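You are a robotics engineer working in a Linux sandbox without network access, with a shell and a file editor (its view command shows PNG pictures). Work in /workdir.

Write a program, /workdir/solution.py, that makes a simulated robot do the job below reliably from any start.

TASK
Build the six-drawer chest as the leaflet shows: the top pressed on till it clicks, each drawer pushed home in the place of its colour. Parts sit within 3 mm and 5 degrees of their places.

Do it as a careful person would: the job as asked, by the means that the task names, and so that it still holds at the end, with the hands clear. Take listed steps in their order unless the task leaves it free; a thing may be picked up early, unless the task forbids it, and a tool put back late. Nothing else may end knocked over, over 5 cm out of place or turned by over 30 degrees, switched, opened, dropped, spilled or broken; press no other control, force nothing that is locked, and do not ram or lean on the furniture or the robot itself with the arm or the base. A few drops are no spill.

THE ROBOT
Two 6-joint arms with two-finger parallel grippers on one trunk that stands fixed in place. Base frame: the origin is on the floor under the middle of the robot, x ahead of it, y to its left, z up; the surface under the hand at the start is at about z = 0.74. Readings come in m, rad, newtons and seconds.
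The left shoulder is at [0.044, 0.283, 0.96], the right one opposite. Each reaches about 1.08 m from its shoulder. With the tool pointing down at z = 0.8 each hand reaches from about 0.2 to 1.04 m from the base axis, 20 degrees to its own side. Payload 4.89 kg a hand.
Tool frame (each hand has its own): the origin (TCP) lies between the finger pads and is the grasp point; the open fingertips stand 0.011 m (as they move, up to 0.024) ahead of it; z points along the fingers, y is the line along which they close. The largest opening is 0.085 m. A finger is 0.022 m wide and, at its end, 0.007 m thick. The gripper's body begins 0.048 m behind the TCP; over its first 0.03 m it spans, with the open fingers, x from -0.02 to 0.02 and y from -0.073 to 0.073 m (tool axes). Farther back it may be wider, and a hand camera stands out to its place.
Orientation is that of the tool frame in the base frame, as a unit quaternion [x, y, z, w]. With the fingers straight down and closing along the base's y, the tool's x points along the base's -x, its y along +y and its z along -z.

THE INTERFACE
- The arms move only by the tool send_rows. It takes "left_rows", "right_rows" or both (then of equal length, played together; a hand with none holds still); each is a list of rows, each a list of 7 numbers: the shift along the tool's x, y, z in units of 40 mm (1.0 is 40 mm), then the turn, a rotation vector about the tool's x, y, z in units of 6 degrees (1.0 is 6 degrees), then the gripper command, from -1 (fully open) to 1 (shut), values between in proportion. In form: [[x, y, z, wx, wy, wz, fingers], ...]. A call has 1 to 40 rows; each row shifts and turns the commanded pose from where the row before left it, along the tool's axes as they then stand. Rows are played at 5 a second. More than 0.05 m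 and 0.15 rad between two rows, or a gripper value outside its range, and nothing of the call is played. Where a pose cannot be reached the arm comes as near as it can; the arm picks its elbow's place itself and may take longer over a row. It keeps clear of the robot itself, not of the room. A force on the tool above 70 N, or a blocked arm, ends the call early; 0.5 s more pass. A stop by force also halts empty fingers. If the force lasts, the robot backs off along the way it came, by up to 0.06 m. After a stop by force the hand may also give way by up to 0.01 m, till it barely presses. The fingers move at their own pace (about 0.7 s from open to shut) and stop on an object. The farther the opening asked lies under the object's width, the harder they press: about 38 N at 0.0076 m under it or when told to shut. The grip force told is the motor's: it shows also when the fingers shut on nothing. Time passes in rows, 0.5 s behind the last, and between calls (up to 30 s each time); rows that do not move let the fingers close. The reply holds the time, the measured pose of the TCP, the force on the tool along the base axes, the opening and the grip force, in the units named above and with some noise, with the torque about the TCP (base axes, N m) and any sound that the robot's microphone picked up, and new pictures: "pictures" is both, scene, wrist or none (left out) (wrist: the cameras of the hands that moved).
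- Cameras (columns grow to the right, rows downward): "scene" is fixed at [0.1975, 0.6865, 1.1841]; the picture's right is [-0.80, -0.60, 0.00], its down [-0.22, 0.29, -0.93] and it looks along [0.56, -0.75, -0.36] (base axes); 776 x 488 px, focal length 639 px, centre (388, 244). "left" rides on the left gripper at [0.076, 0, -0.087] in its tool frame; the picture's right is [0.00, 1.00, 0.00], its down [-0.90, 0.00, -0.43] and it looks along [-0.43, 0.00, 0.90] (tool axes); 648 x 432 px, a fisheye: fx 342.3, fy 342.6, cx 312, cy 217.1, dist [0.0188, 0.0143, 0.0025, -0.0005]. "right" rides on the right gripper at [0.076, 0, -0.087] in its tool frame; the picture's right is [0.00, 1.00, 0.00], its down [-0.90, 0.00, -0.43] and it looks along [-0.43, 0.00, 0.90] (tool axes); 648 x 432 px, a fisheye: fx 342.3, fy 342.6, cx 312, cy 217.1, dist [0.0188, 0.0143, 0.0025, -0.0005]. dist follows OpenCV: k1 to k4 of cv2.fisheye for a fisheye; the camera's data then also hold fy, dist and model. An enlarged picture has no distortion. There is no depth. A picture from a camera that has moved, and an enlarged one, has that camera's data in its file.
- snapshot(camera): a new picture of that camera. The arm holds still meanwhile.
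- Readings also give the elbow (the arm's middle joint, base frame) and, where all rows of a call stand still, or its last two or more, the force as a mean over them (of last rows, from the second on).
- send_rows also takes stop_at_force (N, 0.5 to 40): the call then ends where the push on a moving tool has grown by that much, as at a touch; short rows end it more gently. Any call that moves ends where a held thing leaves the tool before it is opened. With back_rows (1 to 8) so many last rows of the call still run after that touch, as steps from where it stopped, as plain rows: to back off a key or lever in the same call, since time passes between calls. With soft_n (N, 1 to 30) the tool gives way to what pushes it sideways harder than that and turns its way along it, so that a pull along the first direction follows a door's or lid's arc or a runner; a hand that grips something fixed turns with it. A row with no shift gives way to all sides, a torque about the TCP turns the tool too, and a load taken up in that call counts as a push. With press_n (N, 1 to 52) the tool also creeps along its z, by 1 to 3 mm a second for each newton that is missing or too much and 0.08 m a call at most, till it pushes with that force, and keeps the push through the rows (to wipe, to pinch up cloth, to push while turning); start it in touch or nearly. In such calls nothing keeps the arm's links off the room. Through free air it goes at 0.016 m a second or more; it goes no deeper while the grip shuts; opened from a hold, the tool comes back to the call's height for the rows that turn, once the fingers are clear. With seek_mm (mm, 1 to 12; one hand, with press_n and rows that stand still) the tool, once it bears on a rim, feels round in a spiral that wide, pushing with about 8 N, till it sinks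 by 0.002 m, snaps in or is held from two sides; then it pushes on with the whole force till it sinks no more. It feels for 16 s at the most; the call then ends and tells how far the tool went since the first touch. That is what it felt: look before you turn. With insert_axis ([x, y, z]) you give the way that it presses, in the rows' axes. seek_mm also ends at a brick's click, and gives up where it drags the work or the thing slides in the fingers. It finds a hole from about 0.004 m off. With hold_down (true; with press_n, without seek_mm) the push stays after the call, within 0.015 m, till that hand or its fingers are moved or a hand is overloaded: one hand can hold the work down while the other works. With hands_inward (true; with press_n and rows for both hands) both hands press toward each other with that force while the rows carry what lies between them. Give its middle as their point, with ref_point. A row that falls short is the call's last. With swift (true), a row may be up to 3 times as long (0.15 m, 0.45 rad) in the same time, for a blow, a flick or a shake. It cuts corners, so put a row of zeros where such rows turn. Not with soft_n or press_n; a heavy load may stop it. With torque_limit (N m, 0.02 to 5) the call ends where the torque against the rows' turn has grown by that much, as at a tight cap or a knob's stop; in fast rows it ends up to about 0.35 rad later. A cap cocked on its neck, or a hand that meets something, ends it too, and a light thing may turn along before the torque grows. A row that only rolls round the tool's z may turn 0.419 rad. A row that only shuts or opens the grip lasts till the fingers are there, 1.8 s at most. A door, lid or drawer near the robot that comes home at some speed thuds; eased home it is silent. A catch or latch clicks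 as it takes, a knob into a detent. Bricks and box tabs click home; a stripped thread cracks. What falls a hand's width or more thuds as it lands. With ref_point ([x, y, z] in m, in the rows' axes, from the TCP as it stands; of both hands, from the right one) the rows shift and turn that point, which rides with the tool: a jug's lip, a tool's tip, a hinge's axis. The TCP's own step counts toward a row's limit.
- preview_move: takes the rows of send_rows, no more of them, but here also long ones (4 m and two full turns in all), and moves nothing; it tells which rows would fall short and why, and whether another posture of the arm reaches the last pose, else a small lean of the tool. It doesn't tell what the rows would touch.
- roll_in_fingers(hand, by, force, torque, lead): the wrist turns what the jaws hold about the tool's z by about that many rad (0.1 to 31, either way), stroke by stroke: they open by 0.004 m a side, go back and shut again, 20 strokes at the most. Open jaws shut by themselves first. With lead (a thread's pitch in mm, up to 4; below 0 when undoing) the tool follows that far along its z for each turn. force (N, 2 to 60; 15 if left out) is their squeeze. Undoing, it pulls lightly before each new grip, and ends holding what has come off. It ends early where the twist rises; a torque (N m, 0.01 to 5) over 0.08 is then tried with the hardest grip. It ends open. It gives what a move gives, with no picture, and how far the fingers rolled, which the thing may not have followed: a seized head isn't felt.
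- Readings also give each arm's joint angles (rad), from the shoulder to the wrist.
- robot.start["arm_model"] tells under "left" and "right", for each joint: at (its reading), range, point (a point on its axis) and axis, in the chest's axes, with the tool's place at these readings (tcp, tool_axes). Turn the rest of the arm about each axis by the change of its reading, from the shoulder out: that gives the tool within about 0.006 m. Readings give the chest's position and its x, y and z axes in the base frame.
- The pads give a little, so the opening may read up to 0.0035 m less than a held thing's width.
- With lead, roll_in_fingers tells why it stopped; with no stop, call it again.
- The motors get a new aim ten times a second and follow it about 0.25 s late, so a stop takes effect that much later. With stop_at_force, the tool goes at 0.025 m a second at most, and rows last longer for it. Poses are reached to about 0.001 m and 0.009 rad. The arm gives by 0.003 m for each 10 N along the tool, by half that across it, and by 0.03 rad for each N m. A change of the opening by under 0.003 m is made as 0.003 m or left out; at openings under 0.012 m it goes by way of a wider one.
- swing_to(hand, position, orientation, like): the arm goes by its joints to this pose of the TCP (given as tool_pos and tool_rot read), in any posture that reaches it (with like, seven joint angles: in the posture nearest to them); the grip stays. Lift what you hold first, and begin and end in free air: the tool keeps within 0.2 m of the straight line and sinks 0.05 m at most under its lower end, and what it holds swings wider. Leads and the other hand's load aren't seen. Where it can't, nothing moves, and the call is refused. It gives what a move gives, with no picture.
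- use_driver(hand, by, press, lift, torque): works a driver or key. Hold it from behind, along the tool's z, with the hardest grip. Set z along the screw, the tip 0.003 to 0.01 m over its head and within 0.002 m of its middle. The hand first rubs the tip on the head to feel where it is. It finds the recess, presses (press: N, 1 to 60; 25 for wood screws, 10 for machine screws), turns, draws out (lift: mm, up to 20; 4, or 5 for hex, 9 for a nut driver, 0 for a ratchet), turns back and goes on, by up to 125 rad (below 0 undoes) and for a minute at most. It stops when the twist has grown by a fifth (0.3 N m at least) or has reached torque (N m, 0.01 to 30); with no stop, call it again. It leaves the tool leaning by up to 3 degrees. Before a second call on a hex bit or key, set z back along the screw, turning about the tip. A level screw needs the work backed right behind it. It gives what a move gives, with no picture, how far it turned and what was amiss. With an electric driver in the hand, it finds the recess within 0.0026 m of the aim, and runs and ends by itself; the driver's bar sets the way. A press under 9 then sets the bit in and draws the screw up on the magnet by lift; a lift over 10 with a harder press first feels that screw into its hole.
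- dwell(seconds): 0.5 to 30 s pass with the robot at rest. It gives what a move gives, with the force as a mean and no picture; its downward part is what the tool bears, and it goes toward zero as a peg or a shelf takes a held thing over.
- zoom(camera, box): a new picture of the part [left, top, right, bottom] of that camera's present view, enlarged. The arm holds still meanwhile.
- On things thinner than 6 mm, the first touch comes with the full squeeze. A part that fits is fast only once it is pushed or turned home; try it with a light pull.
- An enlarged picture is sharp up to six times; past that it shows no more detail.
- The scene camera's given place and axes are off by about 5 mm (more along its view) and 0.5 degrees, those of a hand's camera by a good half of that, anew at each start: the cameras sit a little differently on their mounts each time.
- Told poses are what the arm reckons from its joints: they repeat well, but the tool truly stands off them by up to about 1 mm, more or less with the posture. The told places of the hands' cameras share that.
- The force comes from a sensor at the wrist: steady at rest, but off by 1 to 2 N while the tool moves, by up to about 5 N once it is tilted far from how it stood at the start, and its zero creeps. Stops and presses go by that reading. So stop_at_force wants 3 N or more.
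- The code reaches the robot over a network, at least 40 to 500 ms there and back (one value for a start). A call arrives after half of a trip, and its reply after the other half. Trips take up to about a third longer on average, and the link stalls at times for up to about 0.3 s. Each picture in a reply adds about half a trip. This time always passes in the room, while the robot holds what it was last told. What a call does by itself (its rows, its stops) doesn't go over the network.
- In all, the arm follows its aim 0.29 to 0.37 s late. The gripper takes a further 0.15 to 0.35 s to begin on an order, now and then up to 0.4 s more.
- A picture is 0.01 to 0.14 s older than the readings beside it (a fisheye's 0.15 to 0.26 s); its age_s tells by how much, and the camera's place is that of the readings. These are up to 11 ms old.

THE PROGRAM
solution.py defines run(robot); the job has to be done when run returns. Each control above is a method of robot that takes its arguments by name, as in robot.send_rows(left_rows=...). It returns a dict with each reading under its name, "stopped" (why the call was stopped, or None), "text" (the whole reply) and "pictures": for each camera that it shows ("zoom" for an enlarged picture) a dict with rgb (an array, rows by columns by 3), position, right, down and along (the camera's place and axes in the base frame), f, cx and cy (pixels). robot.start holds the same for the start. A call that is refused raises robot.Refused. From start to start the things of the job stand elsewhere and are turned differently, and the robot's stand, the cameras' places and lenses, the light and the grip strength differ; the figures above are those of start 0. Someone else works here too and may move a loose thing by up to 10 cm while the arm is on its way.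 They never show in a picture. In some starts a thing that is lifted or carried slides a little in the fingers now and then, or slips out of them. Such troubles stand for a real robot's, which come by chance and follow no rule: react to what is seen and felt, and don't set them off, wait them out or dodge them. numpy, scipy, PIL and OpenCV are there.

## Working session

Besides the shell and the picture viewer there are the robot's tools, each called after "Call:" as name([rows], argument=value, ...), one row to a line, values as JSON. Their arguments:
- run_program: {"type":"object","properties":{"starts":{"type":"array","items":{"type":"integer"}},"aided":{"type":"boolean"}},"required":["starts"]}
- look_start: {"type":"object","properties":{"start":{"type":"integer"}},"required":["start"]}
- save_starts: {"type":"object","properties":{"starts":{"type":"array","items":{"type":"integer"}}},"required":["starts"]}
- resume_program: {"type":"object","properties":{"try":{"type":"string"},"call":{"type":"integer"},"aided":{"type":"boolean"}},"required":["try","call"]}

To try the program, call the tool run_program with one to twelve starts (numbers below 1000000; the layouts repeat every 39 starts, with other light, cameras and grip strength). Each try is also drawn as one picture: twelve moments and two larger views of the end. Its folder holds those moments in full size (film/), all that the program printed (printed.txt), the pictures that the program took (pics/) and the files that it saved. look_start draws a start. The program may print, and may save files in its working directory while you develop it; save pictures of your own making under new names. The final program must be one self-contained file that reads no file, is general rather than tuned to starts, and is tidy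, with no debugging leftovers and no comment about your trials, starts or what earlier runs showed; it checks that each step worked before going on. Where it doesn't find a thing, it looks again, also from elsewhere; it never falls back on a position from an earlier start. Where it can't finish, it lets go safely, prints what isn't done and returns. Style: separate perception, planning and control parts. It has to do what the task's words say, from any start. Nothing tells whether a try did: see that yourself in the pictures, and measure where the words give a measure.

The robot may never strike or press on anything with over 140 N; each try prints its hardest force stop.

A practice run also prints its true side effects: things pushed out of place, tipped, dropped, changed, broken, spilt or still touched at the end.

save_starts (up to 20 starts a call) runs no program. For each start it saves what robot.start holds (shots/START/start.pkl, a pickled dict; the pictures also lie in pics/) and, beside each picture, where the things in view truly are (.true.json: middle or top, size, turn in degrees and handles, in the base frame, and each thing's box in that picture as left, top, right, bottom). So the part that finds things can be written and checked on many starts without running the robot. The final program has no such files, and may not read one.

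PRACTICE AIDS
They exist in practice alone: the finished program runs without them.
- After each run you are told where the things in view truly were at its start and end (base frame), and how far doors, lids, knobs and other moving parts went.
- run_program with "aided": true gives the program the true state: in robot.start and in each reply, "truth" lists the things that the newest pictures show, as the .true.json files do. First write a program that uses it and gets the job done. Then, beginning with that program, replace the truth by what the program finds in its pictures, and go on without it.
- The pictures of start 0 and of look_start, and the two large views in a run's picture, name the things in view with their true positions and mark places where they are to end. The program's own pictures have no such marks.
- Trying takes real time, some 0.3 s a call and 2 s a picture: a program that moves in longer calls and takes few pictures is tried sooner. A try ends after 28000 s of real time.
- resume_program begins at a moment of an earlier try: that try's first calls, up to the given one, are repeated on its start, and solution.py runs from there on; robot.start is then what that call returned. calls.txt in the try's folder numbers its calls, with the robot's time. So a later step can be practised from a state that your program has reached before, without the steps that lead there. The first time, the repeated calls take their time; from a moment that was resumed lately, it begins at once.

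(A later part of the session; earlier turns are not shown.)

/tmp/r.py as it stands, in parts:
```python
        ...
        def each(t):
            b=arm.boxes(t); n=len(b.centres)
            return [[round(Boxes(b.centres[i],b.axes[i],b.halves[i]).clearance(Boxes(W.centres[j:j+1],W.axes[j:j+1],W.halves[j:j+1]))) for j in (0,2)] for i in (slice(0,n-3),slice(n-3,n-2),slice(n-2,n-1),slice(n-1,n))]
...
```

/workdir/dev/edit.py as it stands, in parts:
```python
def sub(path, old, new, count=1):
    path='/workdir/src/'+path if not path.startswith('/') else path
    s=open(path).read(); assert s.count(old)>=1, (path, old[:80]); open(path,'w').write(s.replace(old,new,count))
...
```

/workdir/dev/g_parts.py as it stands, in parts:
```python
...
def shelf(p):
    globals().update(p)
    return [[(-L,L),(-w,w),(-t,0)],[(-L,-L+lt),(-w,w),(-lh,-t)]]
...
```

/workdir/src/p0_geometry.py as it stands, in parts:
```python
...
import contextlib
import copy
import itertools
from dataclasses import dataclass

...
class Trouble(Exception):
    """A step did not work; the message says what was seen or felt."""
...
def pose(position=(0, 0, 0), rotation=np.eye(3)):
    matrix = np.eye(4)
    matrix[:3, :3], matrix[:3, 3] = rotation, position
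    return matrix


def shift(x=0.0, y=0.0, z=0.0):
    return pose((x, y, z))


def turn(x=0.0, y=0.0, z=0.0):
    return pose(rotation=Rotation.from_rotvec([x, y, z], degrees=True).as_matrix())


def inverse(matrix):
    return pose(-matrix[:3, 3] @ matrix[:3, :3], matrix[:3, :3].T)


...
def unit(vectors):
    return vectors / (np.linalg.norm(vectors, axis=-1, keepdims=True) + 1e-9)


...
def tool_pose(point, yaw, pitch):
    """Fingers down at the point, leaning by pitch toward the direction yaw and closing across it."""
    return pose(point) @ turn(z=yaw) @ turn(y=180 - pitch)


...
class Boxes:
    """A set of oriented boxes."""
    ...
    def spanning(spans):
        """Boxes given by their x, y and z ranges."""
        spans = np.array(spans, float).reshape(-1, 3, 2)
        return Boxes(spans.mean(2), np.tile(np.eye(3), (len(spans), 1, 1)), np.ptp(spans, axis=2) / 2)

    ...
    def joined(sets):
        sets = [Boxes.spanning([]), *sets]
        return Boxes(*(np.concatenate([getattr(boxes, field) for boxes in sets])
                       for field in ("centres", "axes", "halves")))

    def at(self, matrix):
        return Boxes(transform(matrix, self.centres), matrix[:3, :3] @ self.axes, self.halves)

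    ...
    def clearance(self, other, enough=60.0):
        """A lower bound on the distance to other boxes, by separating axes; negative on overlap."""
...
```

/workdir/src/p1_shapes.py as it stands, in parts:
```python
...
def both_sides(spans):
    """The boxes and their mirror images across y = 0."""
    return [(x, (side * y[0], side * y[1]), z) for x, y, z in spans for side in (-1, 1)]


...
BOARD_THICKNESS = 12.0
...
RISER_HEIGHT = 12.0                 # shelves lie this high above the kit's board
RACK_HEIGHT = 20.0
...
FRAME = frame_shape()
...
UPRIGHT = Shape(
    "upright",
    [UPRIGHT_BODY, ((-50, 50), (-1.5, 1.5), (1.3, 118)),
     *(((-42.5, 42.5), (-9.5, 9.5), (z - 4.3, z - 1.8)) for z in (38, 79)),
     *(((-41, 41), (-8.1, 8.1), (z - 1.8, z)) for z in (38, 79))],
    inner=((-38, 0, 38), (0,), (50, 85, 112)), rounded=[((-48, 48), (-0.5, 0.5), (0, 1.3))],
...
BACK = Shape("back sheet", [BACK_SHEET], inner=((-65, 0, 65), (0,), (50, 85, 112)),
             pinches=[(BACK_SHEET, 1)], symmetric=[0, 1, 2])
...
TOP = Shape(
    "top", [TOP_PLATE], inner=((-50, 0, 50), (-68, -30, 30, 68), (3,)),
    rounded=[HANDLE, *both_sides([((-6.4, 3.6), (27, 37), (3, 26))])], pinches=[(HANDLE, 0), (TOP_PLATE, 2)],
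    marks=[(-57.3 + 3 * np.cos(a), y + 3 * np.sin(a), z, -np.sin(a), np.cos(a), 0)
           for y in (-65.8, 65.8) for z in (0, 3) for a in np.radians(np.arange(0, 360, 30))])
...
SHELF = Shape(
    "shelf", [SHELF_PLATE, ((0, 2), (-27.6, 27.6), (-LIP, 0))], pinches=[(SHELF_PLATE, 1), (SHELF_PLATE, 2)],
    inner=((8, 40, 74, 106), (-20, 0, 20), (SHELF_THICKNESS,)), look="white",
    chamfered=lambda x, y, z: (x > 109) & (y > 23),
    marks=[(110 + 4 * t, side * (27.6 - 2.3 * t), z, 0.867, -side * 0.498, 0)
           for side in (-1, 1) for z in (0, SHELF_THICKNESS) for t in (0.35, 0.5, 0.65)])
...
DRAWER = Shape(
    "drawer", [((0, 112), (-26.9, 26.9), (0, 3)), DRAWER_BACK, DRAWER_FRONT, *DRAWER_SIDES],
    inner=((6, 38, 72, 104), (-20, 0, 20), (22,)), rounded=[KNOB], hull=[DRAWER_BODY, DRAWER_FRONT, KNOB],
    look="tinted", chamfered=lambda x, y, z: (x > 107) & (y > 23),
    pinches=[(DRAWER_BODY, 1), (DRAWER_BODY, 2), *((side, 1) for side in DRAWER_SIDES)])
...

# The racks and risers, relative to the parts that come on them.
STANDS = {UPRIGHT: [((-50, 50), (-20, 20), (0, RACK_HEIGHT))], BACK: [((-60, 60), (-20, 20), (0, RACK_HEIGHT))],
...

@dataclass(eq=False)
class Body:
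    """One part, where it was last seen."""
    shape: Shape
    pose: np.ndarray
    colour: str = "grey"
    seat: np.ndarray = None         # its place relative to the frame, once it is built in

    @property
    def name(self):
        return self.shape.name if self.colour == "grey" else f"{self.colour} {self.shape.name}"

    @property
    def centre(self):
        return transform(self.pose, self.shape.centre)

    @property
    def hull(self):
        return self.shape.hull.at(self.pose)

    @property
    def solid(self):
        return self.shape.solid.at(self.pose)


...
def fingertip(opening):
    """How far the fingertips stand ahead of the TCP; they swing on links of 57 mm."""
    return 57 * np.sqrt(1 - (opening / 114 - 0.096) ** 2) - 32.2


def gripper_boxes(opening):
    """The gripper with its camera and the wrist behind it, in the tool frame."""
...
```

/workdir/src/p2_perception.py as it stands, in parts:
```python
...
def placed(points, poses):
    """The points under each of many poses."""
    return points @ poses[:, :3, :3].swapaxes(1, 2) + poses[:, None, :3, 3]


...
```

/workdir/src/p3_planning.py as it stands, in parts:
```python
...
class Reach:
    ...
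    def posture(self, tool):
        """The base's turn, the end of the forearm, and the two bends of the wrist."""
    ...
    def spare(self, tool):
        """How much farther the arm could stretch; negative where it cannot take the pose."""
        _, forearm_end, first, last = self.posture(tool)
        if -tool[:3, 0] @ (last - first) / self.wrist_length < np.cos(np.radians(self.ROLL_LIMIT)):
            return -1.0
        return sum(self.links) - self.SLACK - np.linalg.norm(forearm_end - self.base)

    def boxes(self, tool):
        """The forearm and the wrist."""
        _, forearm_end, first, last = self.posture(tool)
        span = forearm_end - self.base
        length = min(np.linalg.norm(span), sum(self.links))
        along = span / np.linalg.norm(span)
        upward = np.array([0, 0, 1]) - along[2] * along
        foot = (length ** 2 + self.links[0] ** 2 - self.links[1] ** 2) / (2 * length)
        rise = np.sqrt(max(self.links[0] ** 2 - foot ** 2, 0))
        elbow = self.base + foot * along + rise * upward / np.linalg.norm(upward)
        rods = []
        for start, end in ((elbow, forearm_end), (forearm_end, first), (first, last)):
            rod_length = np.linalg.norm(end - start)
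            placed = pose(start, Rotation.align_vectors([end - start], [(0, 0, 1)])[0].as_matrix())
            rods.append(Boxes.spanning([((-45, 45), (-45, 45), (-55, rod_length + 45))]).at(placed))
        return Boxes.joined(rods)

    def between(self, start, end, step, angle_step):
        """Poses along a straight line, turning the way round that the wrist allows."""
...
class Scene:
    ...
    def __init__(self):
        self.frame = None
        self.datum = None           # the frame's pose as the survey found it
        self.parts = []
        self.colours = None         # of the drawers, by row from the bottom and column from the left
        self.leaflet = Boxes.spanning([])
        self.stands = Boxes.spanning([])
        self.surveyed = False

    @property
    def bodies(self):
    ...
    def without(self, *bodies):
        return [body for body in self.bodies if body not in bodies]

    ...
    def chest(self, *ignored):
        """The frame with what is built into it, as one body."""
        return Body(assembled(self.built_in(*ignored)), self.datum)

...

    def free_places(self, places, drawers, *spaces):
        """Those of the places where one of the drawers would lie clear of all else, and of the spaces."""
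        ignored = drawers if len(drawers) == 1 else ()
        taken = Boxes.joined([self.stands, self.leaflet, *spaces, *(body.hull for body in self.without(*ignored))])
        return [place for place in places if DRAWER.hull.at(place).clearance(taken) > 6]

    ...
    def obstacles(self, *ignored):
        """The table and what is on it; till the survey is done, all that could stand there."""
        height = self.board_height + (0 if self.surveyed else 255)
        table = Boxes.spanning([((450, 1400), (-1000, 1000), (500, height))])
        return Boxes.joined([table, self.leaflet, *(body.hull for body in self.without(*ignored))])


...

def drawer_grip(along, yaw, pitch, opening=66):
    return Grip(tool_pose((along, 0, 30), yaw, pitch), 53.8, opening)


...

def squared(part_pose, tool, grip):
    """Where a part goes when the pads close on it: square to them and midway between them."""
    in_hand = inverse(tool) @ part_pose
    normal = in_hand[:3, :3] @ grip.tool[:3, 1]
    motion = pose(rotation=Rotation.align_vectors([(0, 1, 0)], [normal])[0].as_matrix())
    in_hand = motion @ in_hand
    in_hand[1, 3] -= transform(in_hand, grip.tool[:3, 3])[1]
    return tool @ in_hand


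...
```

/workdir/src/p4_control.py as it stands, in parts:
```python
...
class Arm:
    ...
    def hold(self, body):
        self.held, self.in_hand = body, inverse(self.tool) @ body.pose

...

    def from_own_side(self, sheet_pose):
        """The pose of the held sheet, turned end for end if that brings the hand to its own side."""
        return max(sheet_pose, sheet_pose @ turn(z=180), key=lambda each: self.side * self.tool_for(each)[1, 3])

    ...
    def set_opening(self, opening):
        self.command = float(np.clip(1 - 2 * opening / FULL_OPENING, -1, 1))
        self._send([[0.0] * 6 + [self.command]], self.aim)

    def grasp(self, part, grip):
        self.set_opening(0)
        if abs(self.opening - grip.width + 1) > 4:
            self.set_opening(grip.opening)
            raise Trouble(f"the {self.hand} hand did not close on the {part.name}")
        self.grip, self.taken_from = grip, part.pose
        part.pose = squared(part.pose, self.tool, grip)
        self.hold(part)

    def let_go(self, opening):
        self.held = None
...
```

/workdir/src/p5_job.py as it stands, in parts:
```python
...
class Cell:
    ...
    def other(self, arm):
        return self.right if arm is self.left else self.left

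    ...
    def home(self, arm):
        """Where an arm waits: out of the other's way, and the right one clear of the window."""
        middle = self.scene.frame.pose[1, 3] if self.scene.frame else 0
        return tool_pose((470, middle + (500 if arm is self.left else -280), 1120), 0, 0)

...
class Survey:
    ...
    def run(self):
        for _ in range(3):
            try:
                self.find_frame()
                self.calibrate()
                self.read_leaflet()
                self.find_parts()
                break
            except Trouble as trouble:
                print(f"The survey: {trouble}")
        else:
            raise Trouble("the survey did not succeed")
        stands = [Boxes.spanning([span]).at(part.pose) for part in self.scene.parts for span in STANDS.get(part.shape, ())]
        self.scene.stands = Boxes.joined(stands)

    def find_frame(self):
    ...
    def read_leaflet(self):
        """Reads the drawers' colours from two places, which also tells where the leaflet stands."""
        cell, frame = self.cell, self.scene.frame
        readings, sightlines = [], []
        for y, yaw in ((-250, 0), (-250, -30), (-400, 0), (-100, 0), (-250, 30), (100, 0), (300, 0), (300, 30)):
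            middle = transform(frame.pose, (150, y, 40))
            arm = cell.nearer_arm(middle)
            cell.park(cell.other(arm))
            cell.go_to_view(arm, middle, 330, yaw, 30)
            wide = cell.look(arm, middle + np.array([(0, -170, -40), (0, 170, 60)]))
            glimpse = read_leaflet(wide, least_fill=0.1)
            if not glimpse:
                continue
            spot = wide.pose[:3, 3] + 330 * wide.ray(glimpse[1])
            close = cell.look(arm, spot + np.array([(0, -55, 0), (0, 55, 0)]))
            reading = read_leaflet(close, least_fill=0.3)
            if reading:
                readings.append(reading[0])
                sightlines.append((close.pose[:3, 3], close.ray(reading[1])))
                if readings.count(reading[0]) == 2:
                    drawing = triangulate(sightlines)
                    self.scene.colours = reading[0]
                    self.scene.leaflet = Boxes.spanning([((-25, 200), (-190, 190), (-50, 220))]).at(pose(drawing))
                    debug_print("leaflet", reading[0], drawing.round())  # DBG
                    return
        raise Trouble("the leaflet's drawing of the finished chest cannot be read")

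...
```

View /tmp/m.png

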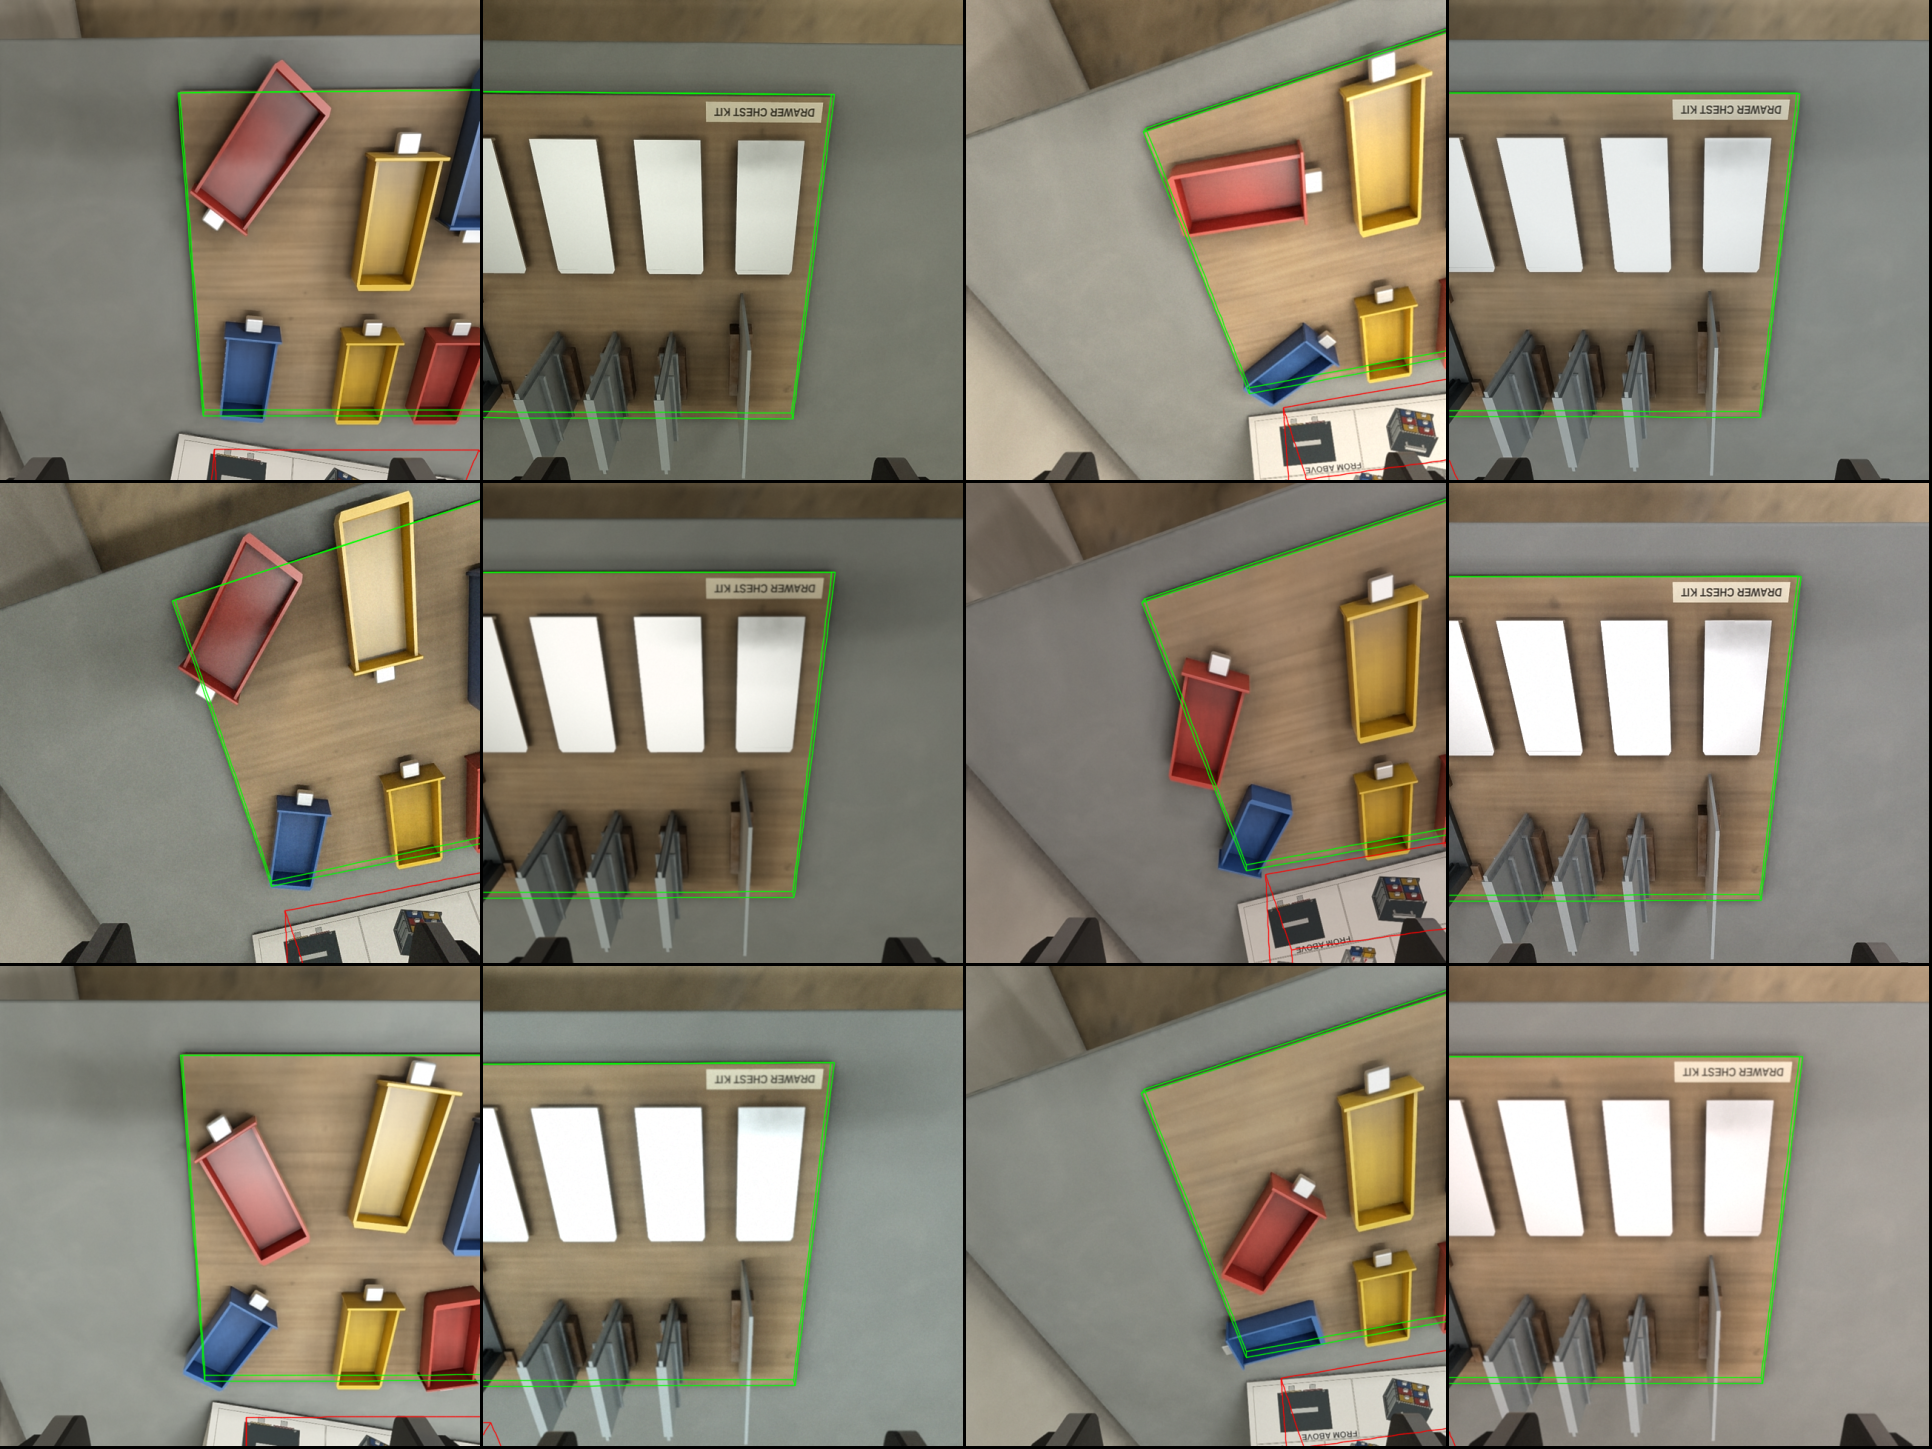

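```bash
cd /workdir; cp -r src dev/src_mid; cat > /tmp/e1.py <<'EOF'
exec(open('/workdir/dev/edit.py').read())
sub('p0_geometry.py','import copy\n','import copy\nimport functools\n')
between('p1_shapes.py','# The racks and risers','@dataclass(eq=False)\nclass Body','''# The board, the racks and the risers, relative to the parts that come on them.
STANDS = {FRAME: [((-231, 109), (-430, 430), (-BOARD_THICKNESS, 0))],
          UPRIGHT: both_sides([((-30, 30), (5, 15), (0, RACK_HEIGHT))]),
          BACK: both_sides([((-41, 41), (2, 12), (0, RACK_HEIGHT))]),
          SHELF: [((18, 102), (-17, 17), (-RISER_HEIGHT, 0))]}
# The leaflet leans back on a stand; this is the space around it, relative to its drawing of the finished chest.
LEAFLET = Boxes.spanning([((-25, 200), (-260, 190), (-50, 220)), ((-60, -25), (-260, 190), (-50, -20))])


''')
sub('p5_job.py','Boxes.spanning([((-25, 200), (-190, 190), (-50, 220))]).at(pose(drawing))','LEAFLET.at(pose(drawing))')
sub('p5_job.py','''        stands = [Boxes.spanning([span]).at(part.pose) for part in self.scene.parts for span in STANDS.get(part.shape, ())]
        self.scene.stands = Boxes.joined(stands)
''','''        self.scene.note_homes()
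''')

# ---- planning
sub('p3_planning.py','''        _, forearm_end, first, last = self.posture(tool)
        if -tool[:3, 0] @ (last - first) / self.wrist_length < np.cos(np.radians(self.ROLL_LIMIT)):
            return -1.0
''','''        swing, forearm_end, first, last = self.posture(tool)
        wrist_stretched = abs(tool[:3, 2] @ turn(z=swing)[:3, 1]) > 0.9
        if wrist_stretched or -tool[:3, 0] @ (last - first) / self.wrist_length < np.cos(np.radians(self.ROLL_LIMIT)):
            return -1.0
''')
sub('p3_planning.py','''        self.stands = Boxes.spanning([])
        self.surveyed = False
''','''        self.stands = Boxes.spanning([])
        self.homes = []             # the parts as they were laid out
        self.surveyed = False
''')
between('p3_planning.py','    def free_places','    @property\n    def walls','''    def rests_level(self, body):
        """Whether a part lies the right way up on the board or on its stand."""
        height = self.board_height + (RISER_HEIGHT if body.shape is SHELF else 0)
        return body.pose[2, 2] > 0.999 and abs(body.pose[2, 3] - height) < 3

    def note_homes(self):
        self.homes = [copy.copy(body) for body in self.bodies if self.rests_level(body)]
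        self.stands = Boxes.joined(Boxes.spanning(STANDS.get(home.shape, [])).at(home.pose) for home in self.homes)

    def free_places(self, places, drawers, *spaces):
        """Those of the places where one of the drawers would lie clear of all else, and of the spaces."""
        taken = Boxes.joined([self.obstacles(*drawers if len(drawers) == 1 else ()), *spaces])
        return [place for place in places if DRAWER.hull.at(shift(z=7) @ place).clearance(taken) > 6]

    def resting_places(self, part, taken_from):
        """Where a held part can be put back: where it was taken from, or where one of its kind was laid out."""
        others = Boxes.joined(body.hull for body in self.without(part))
        return [home.pose for home in (Body(part.shape, taken_from), *self.homes)
                if home.shape is part.shape and self.rests_level(home) and home.hull.clearance(others) > -1]

    def way_out(self, part, least):
        """A straight shift, of that length at least, that frees a part from what it lies among."""
        obstacles = self.obstacles(part)
        resting = min(part.solid.clearance(obstacles), 0)
        slants = [axis for axis in (*part.pose[:3, :3].T, *-part.pose[:3, :3].T) if axis[2] > 0.2]
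        for direction in ((0, 0, 1), *slants, *(unit(axis + (0, 0, 1)) for axis in slants)):
            for way in np.outer(range(5, 170, 5), direction):
                room = part.solid.at(pose(way)).clearance(obstacles)
                if room < resting - 1.5:
                    break
                if room > 12 and np.linalg.norm(way) >= least:
                    return way
        return np.array((0, 0, least))

''')
sub('p3_planning.py','''        height = self.board_height + (0 if self.surveyed else 255)
''','''        height = self.board_height + (-BOARD_THICKNESS if self.surveyed else 255)
''')
sub('p3_planning.py','Boxes.joined([table, self.leaflet, *(body','Boxes.joined([table, self.stands, self.leaflet, *(body')
between('p3_planning.py','@dataclass(eq=False)\nclass Grip','def drawer_grip(','''HOVER = 55.0                        # how far from a part a hand begins to close in, and how far it lifts it


@dataclass(eq=False)
class Grip:
    """A way to hold a part.

    It has the tool's pose relative to the part, the part's width between the pads, the opening
    before the grasp, and the direction, in the part's axes, that the hand comes from.
    """
    tool: np.ndarray
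    width: float
    opening: float
    outward: tuple = (0, 0, 1)

    def approach(self, *distances):
        """The tool's poses, relative to the part, at these distances from the grip."""
        return [pose(distance * np.array(self.outward)) @ self.tool for distance in distances]

    def turned(self, motion):
        return Grip(motion @ self.tool, self.width, self.opening, motion[:3, :3] @ self.outward)

    @functools.cached_property
    def swept(self):
        """The space that the gripper takes, relative to the part, as it closes in and grips."""
        opened = gripper_boxes(self.opening)
        return Boxes.joined([gripper_boxes(self.width).at(self.tool), *map(opened.at, self.approach(0, 20, HOVER))])


UPRIGHT_GRIP = Grip(tool_pose((0, 0, 113), 0, 45), 9, 32)
# The back sheet leaves its rack held by one end of its upper edge, and goes into the frame held by the other.
BACK_GRIPS = Grip(tool_pose((-45, 0, 120), 0, 45), 3, 32), Grip(tool_pose((33, 0, 120), 180, 50), 3, 32)
TOP_GRIPS = [Grip(tool_pose((-1.4, 0, 37), yaw, pitch), 14, 45) for yaw in (-90, 90) for pitch in (0, 12, 24)]


def shelf_grip(below, pitch=35):
    """Across the front end, with the fingertips so far below the shelf."""
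    depth = fingertip(55) * np.cos(np.radians(pitch)) + 11 * np.sin(np.radians(pitch))
    return Grip(tool_pose((5, 0, depth - below), 0, pitch), 55.2, 68)


''')
sub('p3_planning.py','def squared(','''# The grips by which the parts can be built in, and those that take them as they are laid out.
BUILDING_GRIPS = {UPRIGHT: [UPRIGHT_GRIP], BACK: BACK_GRIPS[1:], TOP: TOP_GRIPS, SHELF: [shelf_grip(8.5), shelf_grip(3.5)],
                  DRAWER: [drawer_grip(18, 0, 25, opening) for opening in (68, 61)]}
FETCHING_GRIPS = {**BUILDING_GRIPS, BACK: BACK_GRIPS[:1]}


def rim_grips(span, axis):
    """Grips on the four rims of a box that is squeezed along one axis; each comes with its depth."""
    box, axes = Boxes.spanning([span]), np.eye(3)
    middle, half = box.centres[0], box.halves[0]
    width = 2 * half[axis]
    for rim, side, place, pitch, flip, depth in itertools.product(
            {0, 1, 2} - {axis}, (-1, 1), (0, -1, 1), (0, -22.5, 22.5, -45, 45), (1, -1), (4.5, 9, 16, 24)):
        outward, closing = side * axes[rim], flip * axes[axis]
        along = np.cross(closing, -outward)
        spot = middle + outward * half + place * along * np.maximum(half - 14, 0)
        corner = fingertip(width) * np.cos(np.radians(pitch)) + 11 * abs(np.sin(np.radians(pitch)))
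        tool = pose(spot + (corner - depth) * outward, np.array([along, closing, -outward]).T) @ turn(y=pitch)
        yield depth, Grip(tool, width, width + 14, outward)


@functools.cache
def all_grips(shape):
    """The grips that a kind of part allows: those that fetch it, then the deep ones near its middle, then the others."""
    rated = [(min(depth, 16) - 0.08 * np.linalg.norm(grip.tool[:3, 3] - shape.hull.centres[0]), grip)
             for pinch in shape.pinches for depth, grip in rim_grips(*pinch) if grip.swept.clearance(shape.solid, 5) > -0.6]
    return [*FETCHING_GRIPS[shape], *(grip for _, grip in sorted(rated, key=lambda each: -each[0]))]


def meeting_turns(left_grip, right_grip):
    """How a part may be turned while both hands hold it, each from above and from its own side."""
    tools = np.array([left_grip.tool, right_grip.tool])
    wrists = placed(np.array([(0, 0, -150)]), tools)[:, 0]
    aligned = pose(rotation=Rotation.align_vectors(
        [(0, 1, 0), (0, 0, -1)], [wrists[0] - wrists[1], tools[:, :3, 2].sum(0) + 1e-3], (np.inf, 1))[0].as_matrix())
    turns = (turn(z=yaw) @ turn(y=-lean) @ aligned for yaw in (0, 25, -25) for lean in (0, 30, 60, -30))
    return [each for each in turns if (each @ tools)[:, 2, 2].max() < 0.1]


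def squared(''')

# ---- control
sub('p4_control.py','''        if abs(self.opening - grip.width + 1) > 4:
            self.set_opening(grip.opening)
            raise Trouble(f"the {self.hand} hand did not close on the {part.name}")
        self.grip, self.taken_from = grip, part.pose
        part.pose = squared(part.pose, self.tool, grip)
        self.hold(part)
''','''        if abs(self.opening - grip.width + 1) > 4:
            self.set_opening(grip.opening)
            return False
        self.grip, self.taken_from = grip, part.pose
        part.pose = squared(part.pose, self.tool, grip)
        self.hold(part)
        return True
''')
sub('p4_control.py','    def grasp(self, part, grip):\n','    def grasp(self, part, grip):\n        """Shuts the fingers; tells whether they have the part between them."""\n')
between('p4_control.py','    def from_own_side','    def boxes','''    def present_grip(self):
        """The grip as the held part now sits in the fingers."""
        return self.grip.turned(inverse(self.grip.tool @ self.in_hand))

''')
EOF
python3 /tmp/e1.py; cat /tmp/a.txt /tmp/b.txt
```

```text
0 missing ['shelf', 'shelf', 'shelf'] 530 s
    red drawer fallen (-194.14 -205.80 37.30 | 0.73 3.30 11.71)
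    back sheet fallen (-152.88 89.60 12.91 | -50.31 7.54 -89.24)
    upright fallen (2.96 185.34 -0.98 | -16.90 -0.02 0.01)
5 missing [] 715 s
12 missing ['drawer', 'drawer'] 527 s
```

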